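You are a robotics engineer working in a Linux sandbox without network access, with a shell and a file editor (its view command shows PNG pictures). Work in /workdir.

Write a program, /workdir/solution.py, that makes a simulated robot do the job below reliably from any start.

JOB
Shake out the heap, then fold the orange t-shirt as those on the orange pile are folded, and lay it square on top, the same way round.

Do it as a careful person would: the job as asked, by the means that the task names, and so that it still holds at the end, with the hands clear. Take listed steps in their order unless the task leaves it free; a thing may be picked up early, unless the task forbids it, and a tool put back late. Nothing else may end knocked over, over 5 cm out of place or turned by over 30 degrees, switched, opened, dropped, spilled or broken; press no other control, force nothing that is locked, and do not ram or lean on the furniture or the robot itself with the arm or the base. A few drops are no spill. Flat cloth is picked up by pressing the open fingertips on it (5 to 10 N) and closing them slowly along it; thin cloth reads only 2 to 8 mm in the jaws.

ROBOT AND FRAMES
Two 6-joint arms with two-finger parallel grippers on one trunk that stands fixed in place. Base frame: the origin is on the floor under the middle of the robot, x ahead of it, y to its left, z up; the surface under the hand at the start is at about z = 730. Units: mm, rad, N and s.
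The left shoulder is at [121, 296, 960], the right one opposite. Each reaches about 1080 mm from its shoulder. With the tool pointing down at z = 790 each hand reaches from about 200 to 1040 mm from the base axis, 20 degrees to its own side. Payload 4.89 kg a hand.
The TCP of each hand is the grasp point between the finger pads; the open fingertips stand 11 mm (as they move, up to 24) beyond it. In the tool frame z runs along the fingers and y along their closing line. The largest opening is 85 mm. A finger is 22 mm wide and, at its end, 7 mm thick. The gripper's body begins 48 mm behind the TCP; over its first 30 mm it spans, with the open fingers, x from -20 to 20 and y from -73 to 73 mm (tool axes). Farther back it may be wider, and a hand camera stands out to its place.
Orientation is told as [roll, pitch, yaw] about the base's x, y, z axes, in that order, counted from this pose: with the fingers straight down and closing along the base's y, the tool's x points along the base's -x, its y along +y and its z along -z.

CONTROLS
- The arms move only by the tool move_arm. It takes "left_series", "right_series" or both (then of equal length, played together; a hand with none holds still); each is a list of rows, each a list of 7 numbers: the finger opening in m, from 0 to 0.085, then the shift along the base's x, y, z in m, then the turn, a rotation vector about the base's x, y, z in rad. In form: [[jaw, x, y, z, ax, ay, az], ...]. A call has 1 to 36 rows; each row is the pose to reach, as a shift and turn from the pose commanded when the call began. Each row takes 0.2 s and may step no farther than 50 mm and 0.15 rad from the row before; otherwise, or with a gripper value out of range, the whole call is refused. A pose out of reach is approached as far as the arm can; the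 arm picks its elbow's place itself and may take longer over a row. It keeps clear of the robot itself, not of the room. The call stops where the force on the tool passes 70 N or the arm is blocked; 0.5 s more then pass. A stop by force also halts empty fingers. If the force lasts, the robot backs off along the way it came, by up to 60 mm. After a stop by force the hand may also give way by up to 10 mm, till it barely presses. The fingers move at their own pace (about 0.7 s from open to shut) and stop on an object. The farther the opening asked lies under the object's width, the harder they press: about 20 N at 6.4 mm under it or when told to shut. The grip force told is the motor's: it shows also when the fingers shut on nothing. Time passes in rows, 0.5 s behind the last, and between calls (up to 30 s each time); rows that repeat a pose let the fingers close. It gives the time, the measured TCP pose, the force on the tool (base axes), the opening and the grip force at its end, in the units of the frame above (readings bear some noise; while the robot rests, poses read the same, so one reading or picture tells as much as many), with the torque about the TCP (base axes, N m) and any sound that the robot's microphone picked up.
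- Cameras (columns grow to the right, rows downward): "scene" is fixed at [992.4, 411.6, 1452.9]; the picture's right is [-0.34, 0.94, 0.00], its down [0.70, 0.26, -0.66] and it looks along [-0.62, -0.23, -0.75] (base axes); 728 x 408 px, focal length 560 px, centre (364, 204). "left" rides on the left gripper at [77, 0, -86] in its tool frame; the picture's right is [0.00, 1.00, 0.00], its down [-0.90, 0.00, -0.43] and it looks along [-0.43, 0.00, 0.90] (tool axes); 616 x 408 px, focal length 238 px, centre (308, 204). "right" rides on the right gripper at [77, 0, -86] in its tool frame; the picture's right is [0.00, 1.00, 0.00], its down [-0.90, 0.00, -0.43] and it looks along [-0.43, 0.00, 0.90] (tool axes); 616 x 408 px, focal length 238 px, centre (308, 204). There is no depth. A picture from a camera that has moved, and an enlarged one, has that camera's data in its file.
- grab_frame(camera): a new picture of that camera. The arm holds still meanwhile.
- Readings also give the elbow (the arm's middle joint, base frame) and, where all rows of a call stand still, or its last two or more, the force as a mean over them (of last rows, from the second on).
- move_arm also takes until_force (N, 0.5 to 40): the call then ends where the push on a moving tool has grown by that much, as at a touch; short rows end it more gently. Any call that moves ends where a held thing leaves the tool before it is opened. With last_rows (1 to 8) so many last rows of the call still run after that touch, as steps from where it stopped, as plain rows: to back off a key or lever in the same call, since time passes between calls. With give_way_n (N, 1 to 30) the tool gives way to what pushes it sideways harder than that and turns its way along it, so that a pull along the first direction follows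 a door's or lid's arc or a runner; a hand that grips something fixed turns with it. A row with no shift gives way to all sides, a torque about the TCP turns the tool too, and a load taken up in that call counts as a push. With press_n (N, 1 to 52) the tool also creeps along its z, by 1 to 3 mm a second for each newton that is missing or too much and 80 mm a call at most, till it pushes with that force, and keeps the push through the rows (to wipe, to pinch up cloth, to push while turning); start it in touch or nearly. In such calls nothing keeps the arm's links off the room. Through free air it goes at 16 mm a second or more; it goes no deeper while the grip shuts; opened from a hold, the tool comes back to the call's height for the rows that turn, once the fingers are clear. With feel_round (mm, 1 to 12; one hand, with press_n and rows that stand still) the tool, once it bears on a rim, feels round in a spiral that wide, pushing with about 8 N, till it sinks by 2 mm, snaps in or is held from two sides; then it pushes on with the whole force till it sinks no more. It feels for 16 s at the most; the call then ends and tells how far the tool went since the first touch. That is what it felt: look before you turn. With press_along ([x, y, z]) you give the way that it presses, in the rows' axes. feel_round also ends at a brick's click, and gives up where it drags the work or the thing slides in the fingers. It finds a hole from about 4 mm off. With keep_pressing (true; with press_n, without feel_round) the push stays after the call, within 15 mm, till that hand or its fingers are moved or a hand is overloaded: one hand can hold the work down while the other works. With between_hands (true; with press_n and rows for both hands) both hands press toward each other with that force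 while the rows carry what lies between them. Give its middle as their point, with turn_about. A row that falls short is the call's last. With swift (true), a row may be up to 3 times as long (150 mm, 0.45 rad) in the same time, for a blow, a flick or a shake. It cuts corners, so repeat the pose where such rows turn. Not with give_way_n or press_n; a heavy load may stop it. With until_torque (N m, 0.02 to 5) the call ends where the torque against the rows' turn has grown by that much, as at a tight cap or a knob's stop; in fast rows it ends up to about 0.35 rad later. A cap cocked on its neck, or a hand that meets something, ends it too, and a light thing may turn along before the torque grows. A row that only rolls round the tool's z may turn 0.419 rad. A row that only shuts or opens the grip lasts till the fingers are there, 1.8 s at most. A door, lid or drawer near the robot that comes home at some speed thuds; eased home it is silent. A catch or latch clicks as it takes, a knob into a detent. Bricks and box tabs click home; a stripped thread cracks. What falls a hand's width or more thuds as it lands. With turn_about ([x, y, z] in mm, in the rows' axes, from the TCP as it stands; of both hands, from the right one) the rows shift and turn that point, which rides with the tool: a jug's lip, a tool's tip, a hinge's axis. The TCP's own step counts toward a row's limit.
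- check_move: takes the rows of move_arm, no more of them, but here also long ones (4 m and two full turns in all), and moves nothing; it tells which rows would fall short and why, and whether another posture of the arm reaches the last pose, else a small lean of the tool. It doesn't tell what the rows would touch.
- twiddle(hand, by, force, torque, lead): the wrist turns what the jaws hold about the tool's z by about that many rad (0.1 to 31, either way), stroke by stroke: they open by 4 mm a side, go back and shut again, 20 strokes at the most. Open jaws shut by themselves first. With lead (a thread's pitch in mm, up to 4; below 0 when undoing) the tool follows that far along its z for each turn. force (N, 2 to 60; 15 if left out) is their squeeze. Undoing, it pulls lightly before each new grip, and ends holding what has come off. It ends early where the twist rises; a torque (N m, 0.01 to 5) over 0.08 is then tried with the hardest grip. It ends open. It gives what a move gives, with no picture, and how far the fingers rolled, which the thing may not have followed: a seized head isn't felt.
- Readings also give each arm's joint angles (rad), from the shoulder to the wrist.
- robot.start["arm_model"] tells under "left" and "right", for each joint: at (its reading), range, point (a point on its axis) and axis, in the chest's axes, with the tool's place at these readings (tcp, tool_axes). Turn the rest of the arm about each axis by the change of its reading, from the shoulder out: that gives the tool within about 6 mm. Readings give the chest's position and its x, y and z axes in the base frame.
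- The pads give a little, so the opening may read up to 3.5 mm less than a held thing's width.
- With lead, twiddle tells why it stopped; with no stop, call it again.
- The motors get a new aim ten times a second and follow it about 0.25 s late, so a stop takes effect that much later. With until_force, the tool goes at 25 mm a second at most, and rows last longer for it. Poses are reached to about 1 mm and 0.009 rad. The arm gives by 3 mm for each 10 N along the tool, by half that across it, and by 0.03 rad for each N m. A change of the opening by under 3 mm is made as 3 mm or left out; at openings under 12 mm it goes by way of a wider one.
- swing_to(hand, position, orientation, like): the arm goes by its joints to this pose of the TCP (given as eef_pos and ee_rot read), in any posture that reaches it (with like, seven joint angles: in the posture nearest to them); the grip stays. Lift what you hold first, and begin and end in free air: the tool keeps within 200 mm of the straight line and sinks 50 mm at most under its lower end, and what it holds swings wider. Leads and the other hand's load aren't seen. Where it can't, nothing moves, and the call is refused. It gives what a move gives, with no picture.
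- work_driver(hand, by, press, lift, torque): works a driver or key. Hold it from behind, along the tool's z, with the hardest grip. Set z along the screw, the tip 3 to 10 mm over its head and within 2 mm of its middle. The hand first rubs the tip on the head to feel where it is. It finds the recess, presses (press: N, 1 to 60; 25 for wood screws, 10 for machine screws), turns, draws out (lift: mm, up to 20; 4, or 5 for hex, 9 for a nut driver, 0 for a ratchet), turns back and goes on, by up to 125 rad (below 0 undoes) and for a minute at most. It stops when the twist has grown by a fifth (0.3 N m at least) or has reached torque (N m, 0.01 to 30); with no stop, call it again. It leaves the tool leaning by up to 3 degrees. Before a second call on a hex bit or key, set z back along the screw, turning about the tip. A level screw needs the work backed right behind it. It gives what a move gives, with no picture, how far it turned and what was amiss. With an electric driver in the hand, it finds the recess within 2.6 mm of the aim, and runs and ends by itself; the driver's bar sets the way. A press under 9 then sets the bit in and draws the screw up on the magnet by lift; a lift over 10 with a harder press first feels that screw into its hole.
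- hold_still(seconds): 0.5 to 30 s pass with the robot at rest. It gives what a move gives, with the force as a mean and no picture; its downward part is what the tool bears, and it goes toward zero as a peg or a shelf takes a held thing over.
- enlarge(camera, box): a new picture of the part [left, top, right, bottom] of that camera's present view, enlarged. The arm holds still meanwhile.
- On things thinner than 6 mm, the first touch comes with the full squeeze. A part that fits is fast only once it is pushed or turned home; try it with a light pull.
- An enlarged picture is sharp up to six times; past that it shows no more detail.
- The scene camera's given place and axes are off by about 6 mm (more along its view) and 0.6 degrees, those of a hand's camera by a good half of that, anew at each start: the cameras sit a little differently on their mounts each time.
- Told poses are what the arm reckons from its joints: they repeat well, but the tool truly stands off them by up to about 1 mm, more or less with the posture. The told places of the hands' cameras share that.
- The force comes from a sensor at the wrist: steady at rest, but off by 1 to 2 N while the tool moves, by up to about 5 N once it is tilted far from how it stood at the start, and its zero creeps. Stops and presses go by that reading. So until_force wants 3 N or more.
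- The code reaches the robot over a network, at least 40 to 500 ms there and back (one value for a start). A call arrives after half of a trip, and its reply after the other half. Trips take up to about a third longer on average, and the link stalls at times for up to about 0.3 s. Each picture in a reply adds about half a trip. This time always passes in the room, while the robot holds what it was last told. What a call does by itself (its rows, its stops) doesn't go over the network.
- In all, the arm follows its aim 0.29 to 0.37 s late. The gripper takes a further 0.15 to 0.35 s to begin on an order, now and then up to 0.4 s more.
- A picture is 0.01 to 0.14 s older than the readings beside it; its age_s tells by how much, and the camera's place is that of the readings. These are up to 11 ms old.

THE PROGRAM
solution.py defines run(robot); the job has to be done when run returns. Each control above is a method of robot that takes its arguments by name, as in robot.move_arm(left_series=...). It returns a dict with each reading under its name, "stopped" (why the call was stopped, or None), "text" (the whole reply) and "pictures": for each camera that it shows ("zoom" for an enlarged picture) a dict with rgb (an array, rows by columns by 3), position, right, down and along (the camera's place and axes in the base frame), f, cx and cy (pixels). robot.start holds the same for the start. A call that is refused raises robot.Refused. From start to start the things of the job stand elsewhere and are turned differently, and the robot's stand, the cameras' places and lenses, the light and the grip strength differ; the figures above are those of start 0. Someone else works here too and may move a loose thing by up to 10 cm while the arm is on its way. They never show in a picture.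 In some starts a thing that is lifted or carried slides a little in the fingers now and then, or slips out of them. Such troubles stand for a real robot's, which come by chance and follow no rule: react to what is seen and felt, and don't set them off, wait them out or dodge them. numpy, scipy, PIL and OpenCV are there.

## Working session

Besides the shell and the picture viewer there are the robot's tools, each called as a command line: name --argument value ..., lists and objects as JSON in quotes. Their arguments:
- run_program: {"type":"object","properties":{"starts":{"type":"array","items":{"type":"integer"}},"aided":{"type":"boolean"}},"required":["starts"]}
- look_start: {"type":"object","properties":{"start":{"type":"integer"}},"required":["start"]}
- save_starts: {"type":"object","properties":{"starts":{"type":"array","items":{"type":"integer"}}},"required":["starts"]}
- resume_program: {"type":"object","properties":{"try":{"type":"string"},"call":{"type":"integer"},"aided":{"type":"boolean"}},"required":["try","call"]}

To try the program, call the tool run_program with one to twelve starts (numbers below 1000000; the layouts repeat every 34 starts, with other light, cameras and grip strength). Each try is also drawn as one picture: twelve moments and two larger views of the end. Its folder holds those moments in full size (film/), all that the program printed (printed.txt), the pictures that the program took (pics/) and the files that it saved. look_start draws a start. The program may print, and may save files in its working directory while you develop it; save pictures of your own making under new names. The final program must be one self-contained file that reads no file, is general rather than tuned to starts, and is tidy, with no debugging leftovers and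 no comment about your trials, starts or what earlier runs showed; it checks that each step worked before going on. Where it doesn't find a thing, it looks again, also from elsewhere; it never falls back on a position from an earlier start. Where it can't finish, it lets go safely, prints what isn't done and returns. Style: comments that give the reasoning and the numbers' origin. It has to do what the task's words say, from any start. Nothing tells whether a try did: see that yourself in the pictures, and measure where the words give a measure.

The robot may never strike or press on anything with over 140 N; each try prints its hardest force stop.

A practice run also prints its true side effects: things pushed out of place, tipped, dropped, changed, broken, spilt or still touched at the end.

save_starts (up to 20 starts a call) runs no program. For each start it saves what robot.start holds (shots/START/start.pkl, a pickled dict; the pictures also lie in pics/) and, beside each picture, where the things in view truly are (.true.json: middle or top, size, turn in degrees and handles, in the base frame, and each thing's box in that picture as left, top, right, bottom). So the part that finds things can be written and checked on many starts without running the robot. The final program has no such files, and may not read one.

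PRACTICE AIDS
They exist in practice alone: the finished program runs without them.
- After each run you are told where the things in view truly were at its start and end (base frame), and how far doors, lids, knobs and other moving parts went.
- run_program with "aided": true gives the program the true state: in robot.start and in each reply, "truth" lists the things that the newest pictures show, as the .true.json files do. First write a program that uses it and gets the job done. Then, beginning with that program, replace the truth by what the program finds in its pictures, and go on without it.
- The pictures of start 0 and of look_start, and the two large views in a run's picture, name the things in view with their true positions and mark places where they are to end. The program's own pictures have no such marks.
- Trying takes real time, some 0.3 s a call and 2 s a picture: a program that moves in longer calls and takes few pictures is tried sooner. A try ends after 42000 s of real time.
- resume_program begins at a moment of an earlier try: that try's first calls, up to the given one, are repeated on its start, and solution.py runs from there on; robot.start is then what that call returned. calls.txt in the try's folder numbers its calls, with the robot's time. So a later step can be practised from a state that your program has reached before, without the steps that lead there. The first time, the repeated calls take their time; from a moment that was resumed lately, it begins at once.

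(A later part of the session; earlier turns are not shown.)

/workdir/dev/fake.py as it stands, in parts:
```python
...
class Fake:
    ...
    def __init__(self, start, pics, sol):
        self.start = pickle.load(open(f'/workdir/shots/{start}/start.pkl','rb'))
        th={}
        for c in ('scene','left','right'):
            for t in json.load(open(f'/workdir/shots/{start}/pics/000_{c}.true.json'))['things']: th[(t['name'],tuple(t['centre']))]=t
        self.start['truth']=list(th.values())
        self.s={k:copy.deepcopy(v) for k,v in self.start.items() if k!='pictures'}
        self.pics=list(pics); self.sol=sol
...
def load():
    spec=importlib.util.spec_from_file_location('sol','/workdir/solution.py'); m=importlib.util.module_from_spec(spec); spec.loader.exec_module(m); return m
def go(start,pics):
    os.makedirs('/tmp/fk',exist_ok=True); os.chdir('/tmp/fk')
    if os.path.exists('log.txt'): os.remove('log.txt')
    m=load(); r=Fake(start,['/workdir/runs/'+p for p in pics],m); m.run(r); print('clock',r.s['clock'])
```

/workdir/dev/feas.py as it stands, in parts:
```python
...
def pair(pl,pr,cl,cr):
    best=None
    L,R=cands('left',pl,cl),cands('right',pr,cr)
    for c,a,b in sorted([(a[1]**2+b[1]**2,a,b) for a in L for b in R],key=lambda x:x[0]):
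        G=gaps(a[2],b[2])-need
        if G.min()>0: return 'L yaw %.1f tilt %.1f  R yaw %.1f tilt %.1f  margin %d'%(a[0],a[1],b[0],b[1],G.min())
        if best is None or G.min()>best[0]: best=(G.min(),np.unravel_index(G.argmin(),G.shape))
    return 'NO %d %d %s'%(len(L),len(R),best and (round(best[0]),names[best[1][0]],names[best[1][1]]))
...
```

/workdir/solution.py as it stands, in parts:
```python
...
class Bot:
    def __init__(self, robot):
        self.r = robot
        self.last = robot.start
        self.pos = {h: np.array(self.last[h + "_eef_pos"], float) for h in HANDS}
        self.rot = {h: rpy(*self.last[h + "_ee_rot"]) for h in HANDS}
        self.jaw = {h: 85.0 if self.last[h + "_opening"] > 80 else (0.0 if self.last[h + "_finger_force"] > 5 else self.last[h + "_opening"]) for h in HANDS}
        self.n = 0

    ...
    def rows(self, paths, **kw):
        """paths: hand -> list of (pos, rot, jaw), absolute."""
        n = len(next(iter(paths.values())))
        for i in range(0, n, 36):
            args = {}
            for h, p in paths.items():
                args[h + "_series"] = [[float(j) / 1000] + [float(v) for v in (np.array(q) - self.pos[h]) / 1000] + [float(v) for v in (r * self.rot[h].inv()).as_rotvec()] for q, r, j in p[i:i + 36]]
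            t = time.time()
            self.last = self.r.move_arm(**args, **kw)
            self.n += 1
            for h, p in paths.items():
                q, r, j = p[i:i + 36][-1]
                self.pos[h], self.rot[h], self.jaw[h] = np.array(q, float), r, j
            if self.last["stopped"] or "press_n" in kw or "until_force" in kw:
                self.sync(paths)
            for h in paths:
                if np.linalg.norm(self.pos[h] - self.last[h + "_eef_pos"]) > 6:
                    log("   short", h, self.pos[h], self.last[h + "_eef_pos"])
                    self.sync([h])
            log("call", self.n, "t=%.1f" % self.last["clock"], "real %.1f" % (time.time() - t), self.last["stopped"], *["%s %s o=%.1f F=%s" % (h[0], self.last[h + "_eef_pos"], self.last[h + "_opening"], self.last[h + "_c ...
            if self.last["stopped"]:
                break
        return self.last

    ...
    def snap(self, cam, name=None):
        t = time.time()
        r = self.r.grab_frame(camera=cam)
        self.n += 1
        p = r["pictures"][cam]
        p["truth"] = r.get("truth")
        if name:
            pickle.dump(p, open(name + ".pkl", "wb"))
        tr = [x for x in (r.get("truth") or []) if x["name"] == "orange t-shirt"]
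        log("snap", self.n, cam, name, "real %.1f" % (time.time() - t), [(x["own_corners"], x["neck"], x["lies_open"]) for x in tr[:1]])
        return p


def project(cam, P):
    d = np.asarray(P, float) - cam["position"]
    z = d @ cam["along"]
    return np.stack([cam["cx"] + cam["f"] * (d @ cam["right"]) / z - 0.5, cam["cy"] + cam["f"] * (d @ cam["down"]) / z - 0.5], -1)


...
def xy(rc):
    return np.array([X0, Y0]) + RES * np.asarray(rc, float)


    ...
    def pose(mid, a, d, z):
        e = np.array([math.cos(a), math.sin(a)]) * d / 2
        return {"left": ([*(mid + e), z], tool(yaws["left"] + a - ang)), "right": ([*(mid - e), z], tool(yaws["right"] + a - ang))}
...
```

View /workdir/view/a.png

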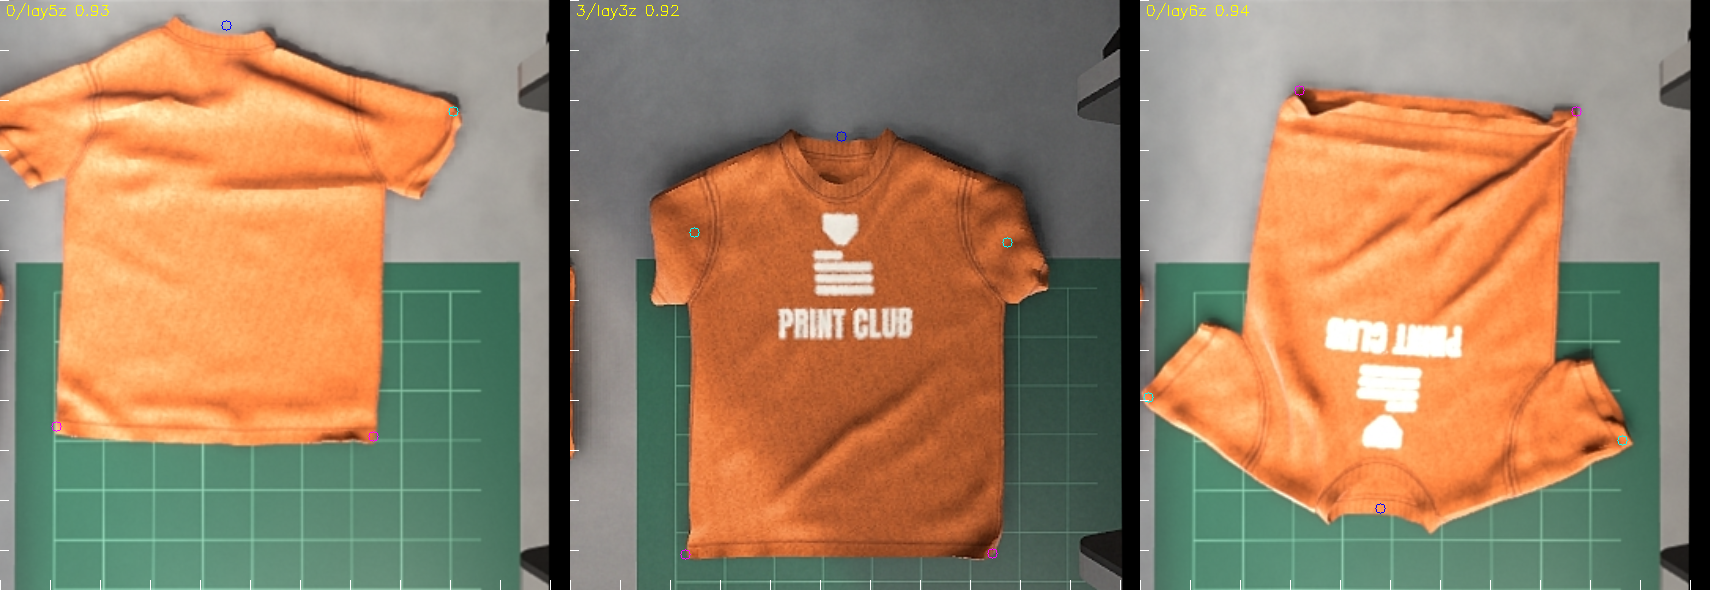

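```bash
cd /workdir; cat > dev/base.py <<'E'
import heapq
import math
import pickle
import time
from collections import namedtuple

import cv2
import numpy as np
from scipy import ndimage
from scipy.spatial.transform import Rotation

HANDS = ("left", "right")
TABLE_Z = 730.0
UP = np.array([0.0, 0.0, 1.0])


def log(*a):
    with open("log.txt", "a") as f:
        print(*a, file=f)


def unit(v):
    v = np.asarray(v, float)
    return v / max(np.linalg.norm(v), 1e-9)


def wrap(angle, period=2 * math.pi):
    return (angle + period / 2) % period - period / 2


def heading(v):
    return math.atan2(v[1], v[0])


def direction(angle):
    return np.array([math.cos(angle), math.sin(angle)])


def across(v):
    return np.array([-v[1], v[0]])


def above(xy, height):
    return np.array([xy[0], xy[1], TABLE_Z + height])


# ---------------------------------------------------------------- the arms' shape

SHOULDER = {"left": np.array([60.0, 420.0, 960.0]), "right": np.array([60.0, -420.0, 960.0])}
TIP = 24.0
Pose = namedtuple("Pose", "tip rot jaw", defaults=(None, None, None))


def tool(yaw, tilt=0.0):
    return Rotation.from_euler("yz", [-tilt, yaw])


def tipped(rot, toward, angle):
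    """rot, leant so that the fingers point more toward that level direction"""
    return Rotation.from_rotvec(angle * np.array([toward[1], -toward[0], 0.0])) * rot


class Arm:
    RADII = np.array([60, 60, 50, 55, 38, 40, 40, 40, 40, 20, 12, 20.0])
    GAPS = np.array([40, 40, 40, 48, 40, 40, 12, 12, 12, 12, 12, 12.0])

    def __init__(self, hand, tip, rot):
        ahead, closing, back = rot.as_matrix().T
        side = 1 if hand == "left" else -1
        shoulder = SHOULDER[hand]
        wrist = tip + (242 + TIP) * back
        out = wrist - shoulder
        radius = max(math.hypot(out[0], out[1]), 135.0)
        self.heading = heading(out) + side * math.asin(134 / radius)
        self.roll = wrap(heading(closing) - math.pi / 2 - self.heading)
        forward = np.array([*direction(self.heading), 0.0])
        inward = side * np.array([forward[1], -forward[0], 0.0])
        offset = unit(np.cross(side * inward, back))
        knuckle = wrist + 100 * offset
        level, rise = (knuckle - shoulder) @ forward, knuckle[2] - shoulder[2]
        span = math.hypot(level, rise)
        self.slack = min(817 - span, radius - 175)
        pitch = math.atan2(rise, level) + math.acos(min(1.0, (425 ** 2 + span ** 2 - 392 ** 2) / (2 * 425 * span)))
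        elbow = shoulder + 425 * (math.cos(pitch) * forward + math.sin(pitch) * UP)
        camera = tip - 77 * ahead + (86 + TIP) * back
        self.links = np.array([
            (shoulder - 100 * UP, shoulder + 20 * UP), (shoulder + 38 * inward, shoulder + 158 * inward),
            (shoulder + 138 * inward, elbow + 138 * inward), (elbow + 27 * inward, elbow + 147 * inward),
            (elbow + 7 * inward, knuckle - 127 * inward), (knuckle - 147 * inward, knuckle - 7 * inward),
            (knuckle + 10 * offset, knuckle - 110 * offset), (wrist + 20 * back, wrist - 100 * back),
            (wrist - 100 * back, tip + 124 * back), (tip + 99 * back - 35 * closing, tip + 99 * back + 35 * closing),
            (tip + 74 * back, tip + 14 * back), (camera, camera)])

    def gaps(self, other):
        points = self.links[:, :1] + np.linspace(0, 1, 12)[:, None] * (self.links[:, 1:] - self.links[:, :1])
        along = other.links[:, 1] - other.links[:, 0]
        apart = points[:, :, None] - other.links[:, 0]
        share = np.clip((apart * along).sum(-1) / np.maximum((along * along).sum(-1), 1e-9), 0, 1)
        return np.linalg.norm(apart - share[..., None] * along, axis=-1).min(1) - self.RADII[:, None] - self.RADII

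    def is_possible(self):
        return self.slack > 15 and abs(self.roll) < 2.8 and self.gaps(self)[:3, 5:].min() > 45

    def clearance(self, other):
        return (self.gaps(other) - np.maximum.outer(self.GAPS, self.GAPS)).min()


def within_reach(hand, tip, rot):
    out = (tip - SHOULDER[hand])[:2]
    far = np.linalg.norm(out) > 400
    for angle in np.arange(0, 1.2, 0.03):
        leant = tipped(rot, unit(out), angle if far else -angle)
        arm = Arm(hand, tip, leant)
        if arm.slack > 22 and (far or arm.gaps(arm)[:3, 5:].min() > 45):
            return leant
    return rot


def choose_grips(routes, closings, turn=0.0, slew=0.8, spare=0.0):
    """routes: hand -> places of the fingertips; returns hand -> (yaw, tilt) or None"""
    options = {}
    for hand, route in routes.items():
        options[hand] = sorted(
            (2 * abs(off) + tilt ** 2 * 2.5 + 0.5 * abs(tilt) + 0.05 * abs(yaw), yaw, tilt)
            for off in np.arange(-slew, slew + 0.01, 0.2) for tilt in np.arange(-0.7, 0.71, 0.1)
            for yaw in (wrap(closings[hand] + off + math.pi / 2), wrap(closings[hand] + off - math.pi / 2)))
    usable = {}
    for hand, route in routes.items():
        usable[hand] = []
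        for cost, yaw, tilt in options[hand]:
            arms = []
            for tip in route:
                arms.append(Arm(hand, tip, tool(yaw, tilt)))
                if not arms[-1].is_possible():
                    break
            else:
                if abs(arms[0].roll + turn) < 2.6:
                    usable[hand].append((cost, yaw, tilt, arms))
            if len(usable[hand]) >= (40 if len(routes) > 1 else 1):
                break
    if len(routes) == 1:
        return {hand: found[0][1:3] for hand, found in usable.items() if found} or None
    pairs = sorted(((a, b) for a in usable["left"] for b in usable["right"]), key=lambda pair: pair[0][0] + pair[1][0])
    for a, b in pairs:
        if all(one.clearance(other) > spare for one, other in zip(a[3], b[3])):
            return {"left": a[1:3], "right": b[1:3]}
    return None


# ---------------------------------------------------------------- moving

class Hands:
    def __init__(self, robot):
        self.robot = robot
        self.reply = robot.start
        self.pose = {h: self.measured(h)._replace(jaw=min(85.0, self.reply[h + "_opening"]) if self.reply[h + "_finger_force"] < 5 else 0.0) for h in HANDS}
        self.n = 0

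    def measured(self, hand):
        rot = Rotation.from_euler("xyz", self.reply[hand + "_ee_rot"])
        return Pose(np.array(self.reply[hand + "_eef_pos"]) - TIP * rot.apply(UP), rot)

    def play(self, rows, **options):
        for first in range(0, len(rows), 36):
            chunk = rows[first:first + 36]
            series = {}
            for hand in chunk[0]:
                now = self.pose[hand]
                series[hand + "_series"] = [
                    [float(v) for v in (p.jaw / 1000, *(p.tip + TIP * p.rot.apply(UP) - now.tip - TIP * now.rot.apply(UP)) / 1000, *(p.rot * now.rot.inv()).as_rotvec())]
                    for p in (row[hand] for row in chunk)]
            t, c = time.time(), self.reply["clock"]
            self.reply = self.robot.move_arm(**series, **options)
            self.n += 1
            arrived = not self.reply["stopped"]
            for hand, aim in chunk[-1].items():
                got = self.measured(hand)._replace(jaw=aim.jaw)
                off = np.linalg.norm(got.tip - aim.tip) > 8
                free = self.reply["stopped"] or "press_n" in options
                if off and not free:
                    log("   SHORT", hand, aim.tip.round(), got.tip.round(), self.reply["text"][-300:].replace("\n", "; "))
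                    arrived = False
                self.pose[hand] = got if off or free else aim
            log("call", self.n, "t=%.1f dt=%.1f real %.0f" % (self.reply["clock"], self.reply["clock"] - c, time.time() - t), (self.reply["stopped"] or "")[:90], *["%s %s o=%.1f F=%s" % (h[0], self.measured(h).tip.round(1).tolist(), self.reply[h + "_opening"], self.reply[h + "_contact_force"]) for h in chunk[0]])
            if not arrived:
                return False
        return True

    def move(self, *steps, pace=45.0, **options):
        hands = [h for h in HANDS if any(h in step for step in steps)]
        swift = max([pace] + [step.get("pace", 0) for step in steps]) > 45
        last = {h: self.pose[h] for h in hands}
        rows = []
        for step in steps:
            aim = {h: Pose(*(old if new is None else new for new, old in zip(step.get(h, Pose()), last[h]))) for h in hands}
            turns = {h: (aim[h].rot * last[h].rot.inv()).as_rotvec() for h in hands}
            count = max(1, *(math.ceil(max(np.linalg.norm(aim[h].tip - last[h].tip) / step.get("pace", pace), np.linalg.norm(turns[h]) / (0.35 if swift else 0.14)) - 1e-6) for h in hands))
            for share in np.arange(1, count + 1) / count:
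                rows.append({h: Pose(last[h].tip + share * (aim[h].tip - last[h].tip), Rotation.from_rotvec(share * turns[h]) * last[h].rot, last[h].jaw + share * (aim[h].jaw - last[h].jaw)) for h in hands})
            last = aim
        legal, before = [], {h: self.pose[h] for h in hands}
        for row in rows:
            row = {h: p._replace(rot=within_reach(h, p.tip, p.rot)) if p.tip[2] > TABLE_Z + 45 or p.jaw < 1 else p for h, p in row.items()}
            turns = {h: (row[h].rot * before[h].rot.inv()).as_rotvec() for h in hands}
            count = max(math.ceil(np.linalg.norm(turns[h]) / (0.41 if swift else 0.148) + 1e-9) for h in hands)
            for share in np.arange(1, count + 1) / count:
                legal.append({h: Pose(before[h].tip + share * (row[h].tip - before[h].tip), Rotation.from_rotvec(share * turns[h]) * before[h].rot, row[h].jaw) for h in hands})
            before = row
        return self.play(legal, **(dict(options, swift=True) if swift else options))

    def half_way(self, hand, tip, rot):
        """the hand's pose half way there, turning by the side on which the wrist has no stop"""
        now = self.pose[hand]
        start, end = Arm(hand, now.tip, now.rot), Arm(hand, tip, rot)
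        return Pose((now.tip + tip) / 2, tool((start.heading + start.roll + end.heading + end.roll) / 2))

    def rise(self):
        return {h: Pose(p.tip + 70 * UP) for h, p in self.pose.items() if p.tip[2] < TABLE_Z + 90}

    def pinch(self, spots, grips, jaw=40.0, clear=10.0, mode=0):
        rots = {h: tool(*grips[h]) for h in spots}
        def at(height):
            return {h: Pose(above(spots[h], height + 11 * abs(math.sin(grips[h][1]))), rots[h], jaw) for h in spots}
        high = at(130)
        self.move(self.rise(), {h: self.half_way(h, high[h].tip, rots[h]) for h in spots}, high, at(clear + 22), at(clear), pace=120)
        def still(jaws, up=0.0):
            return [{h: self.pose[h]._replace(jaw=j, tip=self.pose[h].tip + up * UP) for h in spots} for j in jaws]
        if mode == 0:
            self.play(still([jaw] * 4 + [0.0]), press_n=7)
        elif mode == 1:
            self.play(still([jaw] * 4), press_n=7)
            self.play(still([0.0]))
        else:
            self.play(still([jaw] * 4 + [jaw / 2, 0.0]), press_n=7)

    def picture(self, camera, name=None, box=None):
        reply = self.robot.grab_frame(camera=camera) if box is None else self.robot.enlarge(camera=camera, box=box)
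        self.n += 1
        pic = reply["pictures"][camera if box is None else "zoom"]
        pic["truth"] = reply.get("truth")
        if name:
            pickle.dump(pic, open(name + ".pkl", "wb"))
        log("snap", self.n, name, [(x["own_corners"], x["neck"], x["lies_open"], x["top_z"]) for x in (pic["truth"] or []) if x["name"] == "orange t-shirt"])
        return pic


# ---------------------------------------------------------------- seeing

X0, X1, Y0, Y1, RES = 150.0, 1100.0, -320.0, 1060.0, 2.0
GRID = np.stack(np.meshgrid(np.arange(X0, X1, RES), np.arange(Y0, Y1, RES), indexing="ij"), -1)


def project(pic, points):
    d = np.asarray(points, float) - pic["position"]
    depth = d @ pic["along"]
    return np.stack([pic["cx"] + pic["f"] * (d @ pic["right"]) / depth - 0.5, pic["cy"] + pic["f"] * (d @ pic["down"]) / depth - 0.5], -1)


def top_view(pic, z, image=None):
    uv = project(pic, np.dstack([GRID, np.full(GRID.shape[:2], z)])).astype(np.float32)
    return cv2.remap(pic["rgb"] if image is None else image, uv[..., 0], uv[..., 1], cv2.INTER_LINEAR)


def is_orange(rgb):
    r, g, b = cv2.split(cv2.GaussianBlur(rgb, (0, 0), 0.8).astype(np.float32))
    return (r > 28) & (r - b > 0.42 * r) & (g - b > 0.10 * (r - b)) & (r - g > 0.2 * (r - b))
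E
cat > dev/e7.py <<'E'

def shirt_points(cam, S, z=734):
    m = top_view(cam, z, is_orange(cam["rgb"]).astype(np.uint8) * 255) > 127
    x, y = GRID[..., 0], GRID[..., 1]
    m &= (x > S["x0"] + 5) & (x < S["x0"] + 790) & (y > S["e"] - 150) & (y < S["e"] + 600)
    A = S["axis"]
    k = (cam["position"][2] - z) / (cam["position"][2] - 772)
    for c, s in ((S["c"], 1.0), (cam["position"][:2] + k * (S["c"] - cam["position"][:2]), k)):
        m &= ~((abs((GRID - c) @ across(A)) < 110 * s) & (abs((GRID - c) @ A) < 135 * s))
    m = ndimage.binary_opening(m, iterations=1)
    lab, n = ndimage.label(m)
    return GRID[ndimage.binary_fill_holes(lab == 1 + np.argmax(ndimage.sum(m, lab, range(1, n + 1))))]

def tee(cam):
    return [t for t in cam["truth"] if t["name"] == "orange t-shirt"][0]

def setup(robot):
    T = robot.start["truth"]
    top = max([t for t in T if t["name"].startswith("folded")], key=lambda t: t["centre"][2])
    a = math.radians(top["yaw"] + 90)
    x0 = 220 if top["centre"][0] < 610 else 270 if top["centre"][0] < 650 else 320
    return dict(c=np.array(top["centre"][:2]), axis=direction(a), x0=x0, e=top["centre"][1] + 8 + 95 * math.cos(a) + 115 * abs(math.sin(a)))

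def look(b, S, name, y=400):
    x0, e = S["x0"], S["e"]
    aim = {"left": Pose(np.array([x0 + 330, e + y + 23, 1208]), tool(math.pi / 2, -0.44), 85), "right": Pose(np.array([x0 + 130, e - 300, 976]), tool(0.5), 40)}
    b.move(b.rise(), {h: b.half_way(h, p.tip, p.rot) for h, p in aim.items()}, aim, pace=130)
    return b.picture("left", name, [115, 0, 501, 256])

def line(grips, mid, angle, turn, gap, height, trail=None):
    """both hands on a level line; angle points from the right hand to the left"""
    out = {}
    for h, sg in (("left", 1), ("right", -1)):
        rot = tool(grips[h][0] + turn)
        out[h] = Pose(above(mid + sg * gap / 2 * direction(angle), height), rot if trail is None else tipped(rot, unit(trail), np.linalg.norm(trail)))
    return out

def crease(b, S, V, cam):
    t, P = tee(cam), shirt_points(cam, S)
    hem = np.array(t["own_corners"])[:2, :2].mean(0)
    u = unit(np.array(t["neck"][:2]) - hem)
    v = across(u) * (-1 if across(u)[1] > 0 else 1)      # to the table's right
    U, W = (P - hem) @ u, (P - hem) @ v
    body = W[(U > 30) & (U < 200)]
    w0 = (np.percentile(body, 1) + np.percentile(body, 99)) / 2 + V["v0"]
    sel = abs(W - w0) < 4
    spots = {"left": hem + v * w0 + u * (U[sel].max() - 13), "right": hem + v * w0 + u * (U[sel].min() + 8)}
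    angle = heading(u)
    turn = wrap(math.pi / 2 - angle)
    grips = choose_grips({h: [above(p, 0)] for h, p in spots.items()}, {h: heading(v) for h in HANDS}, turn)
    log("crease", spots, grips, "length", U.max() - U.min())
    b.pinch(spots, grips, V["cjaw"], mode=V["mode"])
    gap, mid0 = np.linalg.norm(spots["left"] - spots["right"]), (spots["left"] + spots["right"]) / 2
    sg = 1 if u[0] < 0 else -1
    xc = 570 if sg > 0 else 520
    end = np.array([xc + sg * (V["v0"] - 20), S["e"] + 30 + gap / 2])
    start = end - [sg * 355, 0]
    mid1 = np.array([np.clip(start[0], 430, 650), end[1]])
    steps = [{h: Pose(above(spots[h], 30)) for h in HANDS}, {h: Pose(above(spots[h] - 30 * v, 200)) for h in HANDS}]
    for f in (0.25, 0.5, 0.75, 1):
        steps.append(line(grips, mid0 + f * (mid1 - mid0), angle + f * turn, f * turn, gap, 300 + 100 * min(1, 2 * f)))
    def at(mid, height, trail=None):
        return line(grips, mid, math.pi / 2, turn, gap, height, trail)
    for k in range(V["shakes"]):
        steps += [{}, dict(at(mid1, 330), pace=100), dict(at(mid1, 400), pace=100)]
    b.move(*steps, at(start, 360), {}, {}, pace=80)
    b.picture("scene", "crease_hs")
    back = np.array([-sg * V["trail"], 0])
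    b.move(at(start + [sg * 10, 0], 325), at(end - [sg * 30, 0], 30, back), dict(at(end, 14, back), pace=20), pace=50)
    b.move({h: Pose(jaw=30) for h in HANDS})
    b.move(at(end + [sg * 30, 0], 16, back), at(end + [sg * 50, 0], 60, back), pace=25)
    return sg

def arcs(b, spots, ends, closing, k, land, jaw, clear, mode, lead=None):
    routes = {h: [above(spots[h], 0), above((spots[h] + ends[h]) / 2, 80), above(ends[h], land)] for h in spots}
    grips = choose_grips(routes, {h: closing for h in spots})
    log("arcs", spots, ends, grips)
    b.pinch(spots, grips, jaw, clear, mode)
    steps, begin, h0 = [], spots, 2
    if lead is not None:
        begin, h0 = {h: p + lead for h, p in spots.items()}, 65
        steps += [{h: Pose(above(spots[h] + 0.1 * lead, 60)) for h in spots}, {h: Pose(above(begin[h], 65)) for h in spots}]
    n = max(7, int(max(np.linalg.norm(ends[h] - begin[h]) for h in spots) / 28))
    for t in np.linspace(0, math.pi, n + 1)[1:]:
        steps.append({h: Pose(above(begin[h] + (ends[h] - begin[h]) * (1 - math.cos(t)) / 2, h0 + (land - h0) * t / math.pi + k * np.linalg.norm(ends[h] - begin[h]) / 2 * math.sin(t))) for h in spots})
    b.move(*steps, {})
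    b.move({h: Pose(jaw=30) for h in spots})

def side_fold(b, S, V, cam, sg):
    t, P = tee(cam), shirt_points(cam, S)
    # the creased edge: a line through its outermost points
    ys = np.arange(P[:, 1].min() + 50, P[:, 1].max() - 60, 10)
    xs = [sg * (sg * P[abs(P[:, 1] - y) < 3, 0]).max() for y in ys]
    slope, icpt = np.polyfit(ys, xs, 1)
    u = unit([slope, 1])
    v = -sg * np.array([u[1], -u[0]])
    o = np.array([icpt + slope * ys[0], ys[0]])
    U, W = (P - o) @ u, (P - o) @ v
    corner = P[np.argmax(np.where(U < U.min() + 100, W - U, -1e9))]
    sl = (U > U.min() + 200)
    tip = P[np.argmax(np.where(sl, W + 0.2 * U, -1e9))]
    low = P[np.argmax(np.where(sl & (W > (corner - o) @ v + 25), 0.3 * W - U, -1e9))]
    log("side: corner", (corner - o) @ v, "tip", (tip - o) @ v, "low", (low - o) @ v, "length", U.max() - U.min(), "edge rms", np.std(xs - np.polyval([slope, icpt], ys)))
    spots = {"right": corner + 9 * u - 8 * v, "left": tip + V["cuff"] * (low - tip) - 10 * v}
    ends = {h: p - 2 * v * ((p - o) @ v - 182 - 6) for h, p in spots.items()}
    arcs(b, spots, ends, heading(v), 0.8, 14, 36, 10, V["mode"])

def frame(P):
    (cx, cy), (w, h), a = cv2.minAreaRect(P.astype(np.float32))
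    u = direction(math.radians(a))
    u = u if abs(u[1]) > abs(u[0]) else across(u)
    u = u * np.sign(u[1])
    return np.array([cx, cy]), u, np.array([u[1], -u[0]])

def half_fold(b, S, V, cam):
    P = shirt_points(cam, S, 740)
    o, u, v = frame(P)
    U, W = (P - o) @ u, (P - o) @ v
    L = U.max() - U.min()
    near = W[U < U.min() + 40]
    lo, hi = np.percentile(near, 1), np.percentile(near, 99)
    log("strip", L, W.max() - W.min(), "hem width", hi - lo)
    ws = {"left": hi - 24, "right": lo + 24} if V["half"] == 2 else {"left": (lo + hi) / 2}
    spots = {h: o + v * w + u * (U[abs(W - w) < 6].min() + 5) for h, w in ws.items()}
    fold_u = U.max() - 222
    ends = {h: o + v * ws[h] + u * (2 * fold_u - (p - o) @ u - 20 - 10) for h, p in spots.items()}
    lead = None
    if V["half"] == 2:
        drag = max(ends["right"][1] - 470, 0)
        if drag > 0:
            lead = -u * max(drag - 19, 0)
            ends = {h: p + lead - 19 * u for h, p in ends.items()}
    arcs(b, spots, ends, heading(u), 0.55, 24, 36, 18, V["mode"], lead)

def carry(b, S, V, cam):
    P = shirt_points(cam, S, 745)
    o, u, v = frame(P)
    U, W = (P - o) @ u, (P - o) @ v
    L, width = U.max() - U.min(), W.max() - W.min()
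    log("pack", L, width)
    ws = {"left": width / 2 - 26, "right": 26 - width / 2} if V["carry"] == 2 else {"left": 0.0}
    spots = {h: o + v * w + u * (U[abs(W - w) < 6].min() + 8) for h, w in ws.items()}
    A = S["axis"]
    turn = wrap(heading(A) - heading(-u))
    grips = choose_grips({h: [above(p, 0)] for h, p in spots.items()}, {h: heading(u) for h in spots}, turn, 0.0, 5)
    log("carry", spots, grips, turn)
    b.pinch(spots, grips, 44, 26, V["mode"])
    mid0 = sum(spots.values()) / len(spots)
    hang = L - 25
    def at(mid, f, height, trail=0.0):
        out = {}
        for h in spots:
            spin = Rotation.from_euler("z", f * turn)
            rot = spin * tool(*grips[h]) if len(spots) == 1 else tipped(tool(grips[h][0] + f * turn), spin.apply([*v, 0])[:2], -0.3 * np.sign(ws[h]))
            out[h] = Pose(above(mid + spin.apply([*(spots[h] - mid0), 0])[:2], height), tipped(rot, A, trail))
        return out
    begin, end = S["c"] + A * (L / 2 + 25), S["c"] - A * (L / 2 - 22)
    lift = mid0 + u * hang * 0.7
    if len(spots) == 2:
        lift = mid0 + u * hang * 0.4
    trail = V["ctrail"]
    b.move(at(mid0 + 10 * u, 0, 50), at(lift, 0, hang + 30), at((lift + begin) / 2 - [60, 0], 0.5, 42 + hang + 40), at(begin - [40, 0], 1, 42 + hang + 40, trail), at(begin, 1, 42 + hang + 30, trail), {}, {}, pace=40)
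    b.picture("scene", "carry_hs")
    b.move(at(begin, 1, 42 + hang - 15, trail), at(begin - 35 * A, 1, 42 + hang - 20, trail), at(end + 25 * A, 1, 42 + 30, trail), dict(at(end, 1, 42 + 18, trail), pace=15), {}, pace=30)
    b.move({h: Pose(jaw=36) for h in spots})
    b.move(at(end - 30 * A, 1, 42 + 22, trail), at(end - 60 * A, 1, 42 + 80, trail), pace=25)

def final(b, S, name):
    aim = {"left": Pose(np.array([*(S["c"] + [110, 0]), 1040]), tool(0, -0.44), 85), "right": Pose(np.array([S["x0"] + 60, S["e"] - 450, 976]), tool(0.5), 40)}
    b.move(b.rise(), {"right": aim["right"]}, aim, pace=130)
    return b.picture("left", name)

def run(robot):
    b = Hands(robot)
    S = setup(robot)
    V = VARIANTS[tuple(S["c"])]
    log(S, V)
    cam = look(b, S, "flat")
    sg = crease(b, S, V, cam)
    side_fold(b, S, V, look(b, S, "creased"), sg)
    half_fold(b, S, V, look(b, S, "strip"))
    carry(b, S, V, look(b, S, "pack"))
    final(b, S, "final")

VARIANTS = {
    (589, 0): dict(v0=90, cjaw=36, shakes=1, trail=0.4, cuff=0.3, half=2, carry=1, ctrail=0.4, mode=0),
    (579, -14): dict(v0=90, cjaw=44, shakes=0, trail=0.4, cuff=0.1, half=2, carry=2, ctrail=0.4, mode=1),
    (588, -11): dict(v0=90, cjaw=36, shakes=1, trail=0.4, cuff=0.5, half=1, carry=1, ctrail=0.4, mode=1),
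}
E
cat dev/base.py dev/e7.py > solution.py
cat > dev/fake2.py <<'E'
"""Stand-in robot: checks rows for legality, reach and arm clearance."""
import sys, pickle, json, os, numpy as np, importlib.util, copy, cv2
from scipy.spatial.transform import Rotation as Rot
class Fake:
    class Refused(Exception): pass
    def __init__(self, start, pics, sol):
        self.start = pickle.load(open(f'/workdir/shots/{start}/start.pkl','rb'))
        th={}
        for c in ('scene','left','right'):
            for t in json.load(open(f'/workdir/shots/{start}/pics/000_{c}.true.json'))['things']: th[(t['name'],tuple(t['centre']))]=t
        self.start['truth']=list(th.values())
        self.s={k:copy.deepcopy(v) for k,v in self.start.items() if k!='pictures'}
        self.pics=list(pics); self.sol=sol; self.n=0; self.last=None
    def reply(self, **kw):
        r=copy.deepcopy(self.s); r['pictures']={}; r['stopped']=None; r.update(kw); return r
    def move_arm(self, left_series=None, right_series=None, swift=False, **kw):
        self.n+=1
        S={'left':left_series,'right':right_series}; n=len(left_series or right_series)
        assert 1<=n<=36
        if left_series and right_series: assert len(left_series)==len(right_series)
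        p0={h:np.array(self.s[h+'_eef_pos']) for h in S}; r0={h:Rot.from_euler('xyz',self.s[h+'_ee_rot']) for h in S}
        pp={h:np.zeros(3) for h in S}; pr={h:Rot.identity() for h in S}; prev={}; msgs=[]
        for i in range(n):
            A={}
            for h,ser in S.items():
                if ser:
                    row=ser[i]; assert 0<=row[0]<=0.085+1e-9,row
                    p=np.array(row[1:4])*1000; r=Rot.from_rotvec(row[4:])
                    assert np.linalg.norm(p-pp[h])<=(150 if swift else 50),('step',np.linalg.norm(p-pp[h]))
                    assert (r*pr[h].inv()).magnitude()<=(0.45 if swift else 0.15),('turn',(r*pr[h].inv()).magnitude())
                    pp[h],pr[h]=p,r
                R=pr[h]*r0[h]; tip=p0[h]+pp[h]-24*R.apply([0,0,1.]); a=A[h]=self.sol.Arm(h,tip,R)
                if a.slack<5 or abs(a.roll)>2.95 or abs(a.roll-prev.get(h,a.roll))>2 or a.gaps(a)[:3,5:].min()<35: msgs.append(('REACH',h,i,tip.round().tolist(),round(a.slack),round(a.roll,2),round(a.gaps(a)[:3,5:].min())))
                prev[h]=a.roll
            c=A['left'].clearance(A['right'])
            if c<-5:
                G=A['left'].gaps(A['right'])-np.maximum.outer(a.GAPS,a.GAPS)
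                msgs.append(('HIT',i,round(c),[int(k) for k in np.unravel_index(G.argmin(),G.shape)],A['left'].links[10,1].round().tolist(),A['right'].links[10,1].round().tolist()))
        if msgs: print('  call',self.n,len(msgs),'rows;',msgs[0],msgs[len(msgs)//2] if len(msgs)>2 else '')
        for h,ser in S.items():
            if ser:
                if 'until_force' in kw: pp[h]=pp[h]*0.3
                if 'press_n' in kw: pp[h]=pp[h]-[0,0,8]
                self.s[h+'_eef_pos']=list((p0[h]+pp[h]).round(1)); self.s[h+'_ee_rot']=list((pr[h]*r0[h]).as_euler('xyz')); self.s[h+'_opening']=max(ser[-1][0]*1000,4)
        self.s['clock']+=n*0.2+0.8
        return self.reply()
    def next(self):
        f=self.pics.pop(0) if len(self.pics)>1 else self.pics[0]
        self.last=pickle.load(open(f,'rb')) if isinstance(f,str) else copy.deepcopy(f)
        return self.last
    def grab_frame(self, camera):
        self.n+=1
        p=self.last if camera=='scene' else self.next()
        return self.reply(pictures={camera:p},truth=p.get('truth'))
    def enlarge(self,camera,box):
        self.n+=1
        p=self.next()
        return self.reply(pictures={'zoom':p},truth=p.get('truth'))
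def load(f='/workdir/solution.py'):
    spec=importlib.util.spec_from_file_location('sol',f); m=importlib.util.module_from_spec(spec); spec.loader.exec_module(m); return m
TEE=[(0,156),(253,156),(245,195),(325,238),(386,130),(427,48),(420,0),(427,-48),(386,-130),(325,-238),(245,-195),(253,-156),(0,-156)]
def synth(m,hem,u,poly=TEE,src='009_start3/lay3.pkl'):
    c=pickle.load(open('/workdir/runs/'+src,'rb'))
    hem=np.array(hem,float); u=np.array(u,float); v=np.array([-u[1],u[0]])
    W=np.array([[*(hem+a*u+b*v),735] for a,b in poly])
    c['rgb']=np.full_like(c['rgb'],120); cv2.fillPoly(c['rgb'],[m.project(c,W).round().astype(np.int32)],(220,120,60))
    for t in c['truth']:
        if t['name']=='orange t-shirt': t['own_corners']=[[*(hem+a*u+b*v),735] for a,b in ((0,156),(0,-156),(325,238),(325,-238))]; t['neck']=[*(hem+420*u),735]; t['lies_open']=0.98
    return c
def go(start,pics,m=None):
    os.makedirs('/tmp/fk',exist_ok=True); os.chdir('/tmp/fk')
    if os.path.exists('log.txt'): os.remove('log.txt')
    m=m or load(); r=Fake(start,['/workdir/runs/'+p if isinstance(p,str) else p for p in pics],m); m.run(r); print('clock',round(r.s['clock']))
E
cat > /tmp/t.py <<'E'
import sys; sys.path.insert(0,'/workdir/dev')
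import fake2 as F, os, time
m=F.load()
for st,first,sg in ((3,'009_start3/lay3z.pkl',1),(9,'009_start9/lay3z.pkl',1),(0,'009_start0/lay6z.pkl',-1)):
    xc=570 if sg>0 else 520; e=106
    cre=[(a,b*sg) for a,b in F.TEE[:7]+[(427,-48),(409,-92),(0,-92)]]
    strip=[(0,94),(409,94),(427,48),(427,-48),(409,-94),(0,-94)]
    pack=[(0,94),(210,94),(225,48),(225,-48),(210,-94),(0,-94)]
    t=time.process_time()
    F.go(st,[first,F.synth(m,(xc,e+22),(0,1),cre),F.synth(m,(xc,e+22),(0,1),strip),F.synth(m,(xc,e+190),(0,1),pack)],m)
    print('cpu',time.process_time()-t)
    os.system('grep -v "^call\\|^snap" /tmp/fk/log.txt | sed "s/np.float64//g" | cut -c1-330')
E
python /tmp/t.py
```

```text
{'c': array([589.,   0.]), 'axis': array([0.9998477 , 0.01745241]), 'x0': 220, 'e': 104.99255778014476} {'v0': 90, 'cjaw': 36, 'shakes': 1, 'trail': 0.4, 'cuff': 0.3, 'half': 2, 'carry': 1, 'ctrail': 0.4, 'mode': 0}
crease {'left': array([386.9814353 , 276.86077309]), 'right': array([780.01487023, 274.50727947])} {'left': ((-0.005987952383913253), (-1.1102230246251565e-16)), 'right': ((-0.005987952383913253), (0.5999999999999999))} length 433.1539110396882
side: corner 249.99999999999963 tip 331.9999999999998 low 287.9999999999997 length 428.00000000000006 edge rms 1.9780672612164173e-14
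arcs {'right': array([420., 139.]), 'left': array([353.2, 428. ])} {'right': array([528., 139.]), 'left': array([594.8, 428. ])} {'left': ((-1.5707963267948966), (-1.1102230246251565e-16)), 'right': ((-1.5707963267948966), (-1.1102230246251565e-16))}
strip 424.0 188.0 hem width 184.11999999999995
arcs {'left': array([638.06, 135.  ]), 'right': array([501.94, 135.  ])} {'left': array([638.06, 470.  ]), 'right': array([501.94, 470.  ])} {'left': ((0.0), (-1.1102230246251565e-16)), 'right': ((0.39999999999999947), (0.4999999999999998))}
pack 222.0 188.0
carry {'left': array([570., 308.])} {'left': ((0.0), (-1.1102230246251565e-16))} 1.5882496193148405
{'c': array([579., -14.]), 'axis': array([0.98768834, 0.15643447]), 'x0': 220, 'e': 105.82035583616464} {'v0': 90, 'cjaw': 44, 'shakes': 0, 'trail': 0.4, 'cuff': 0.1, 'half': 2, 'carry': 2, 'ctrail': 0.4, 'mode': 1}
crease {'left': array([377.03787623, 282.53452586]), 'right': array([782.03303626, 286.87375972])} {'left': ((0.010713875757099256), (-1.1102230246251565e-16)), 'right': ((0.210713875757099), (0.5999999999999999))} length 443.11742383693917
side: corner 249.99999999999963 tip 331.9999999999998 low 287.9999999999997 length 428.00000000000006 edge rms 1.9780672612164173e-14
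arcs {'right': array([420., 139.]), 'left': array([344.4, 444. ])} {'right': array([528., 139.]), 'left': array([603.6, 444. ])} {'left': ((-1.5707963267948966), (-1.1102230246251565e-16)), 'right': ((-1.5707963267948966), (-1.1102230246251565e-16))}
strip 424.0 188.0 hem width 184.11999999999995
arcs {'left': array([638.06, 135.  ]), 'right': array([501.94, 135.  ])} {'left': array([638.06, 470.  ]), 'right': array([501.94, 470.  ])} {'left': ((0.0), (-1.1102230246251565e-16)), 'right': ((0.39999999999999947), (0.4999999999999998))}
pack 222.0 188.0
carry {'left': array([638., 308.]), 'right': array([502., 308.])} {'left': ((0.0), (-0.20000000000000007)), 'right': ((0.0), (0.19999999999999984))} 1.7278759594743862
{'c': array([588., -11.]), 'axis': array([ 0.99026807, -0.1391731 ]), 'x0': 220, 'e': 107.08037314085672} {'v0': 90, 'cjaw': 36, 'shakes': 1, 'trail': 0.4, 'cuff': 0.5, 'half': 1, 'carry': 1, 'ctrail': 0.4, 'mode': 1}
crease {'left': array([710.64429164, 232.39176775]), 'right': array([327.57750161, 286.4441369 ])} {'left': ((-0.14017884323661), (-1.1102230246251565e-16)), 'right': ((-0.14017884323661), (-1.1102230246251565e-16))} length 444.03081417655915
side: corner 246.78453972873987 tip 329.42517972890266 low 287.7651998861623 length 429.706357540581 edge rms 1.3133245210738902
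arcs {'right': array([666.03734837, 135.03306034]), 'left': array([727.00008579, 413.04142193])} {'right': array([564.46914027, 135.45377909]), 'left': array([505.81160375, 413.95763522])} {'left': ((1.5666541217465175), (-1.1102230246251565e-16)), 'right': ((1.5666541217465175), (-1.1102230246251565e-16))}
strip 426.0 188.0 hem width 184.57999999999993
arcs {'left': array([520.29, 135.  ])} {'left': array([520.29, 503.  ])} {'left': ((0.0), (-1.1102230246251565e-16))}
pack 220.0 188.0
carry {'left': array([520., 308.])} {'left': ((0.0), (-1.1102230246251565e-16))} 1.43116998663535
  call 9 1 rows; ('REACH', 'right', 2, [680.0, 135.0, 768.0], 4, -2.08, 293) 
clock 64
cpu 1.309676954
  call 10 1 rows; ('REACH', 'right', 2, [680.0, 136.0, 768.0], 4, -1.86, 293) 
clock 66
cpu 1.395299928
  call 6 5 rows; ('HIT', 2, -12, [2, 6], [713.0, 252.0, 887.0], [330.0, 306.0, 887.0]) ('HIT', 4, -17, [3, 6], [722.0, 285.0, 994.0], [343.0, 285.0, 994.0])
  call 10 1 rows; ('REACH', 'left', 2, [410.0, 524.0, 768.0], 92, 0.65, 28) 
clock 63
cpu 1.0033212760000003
```

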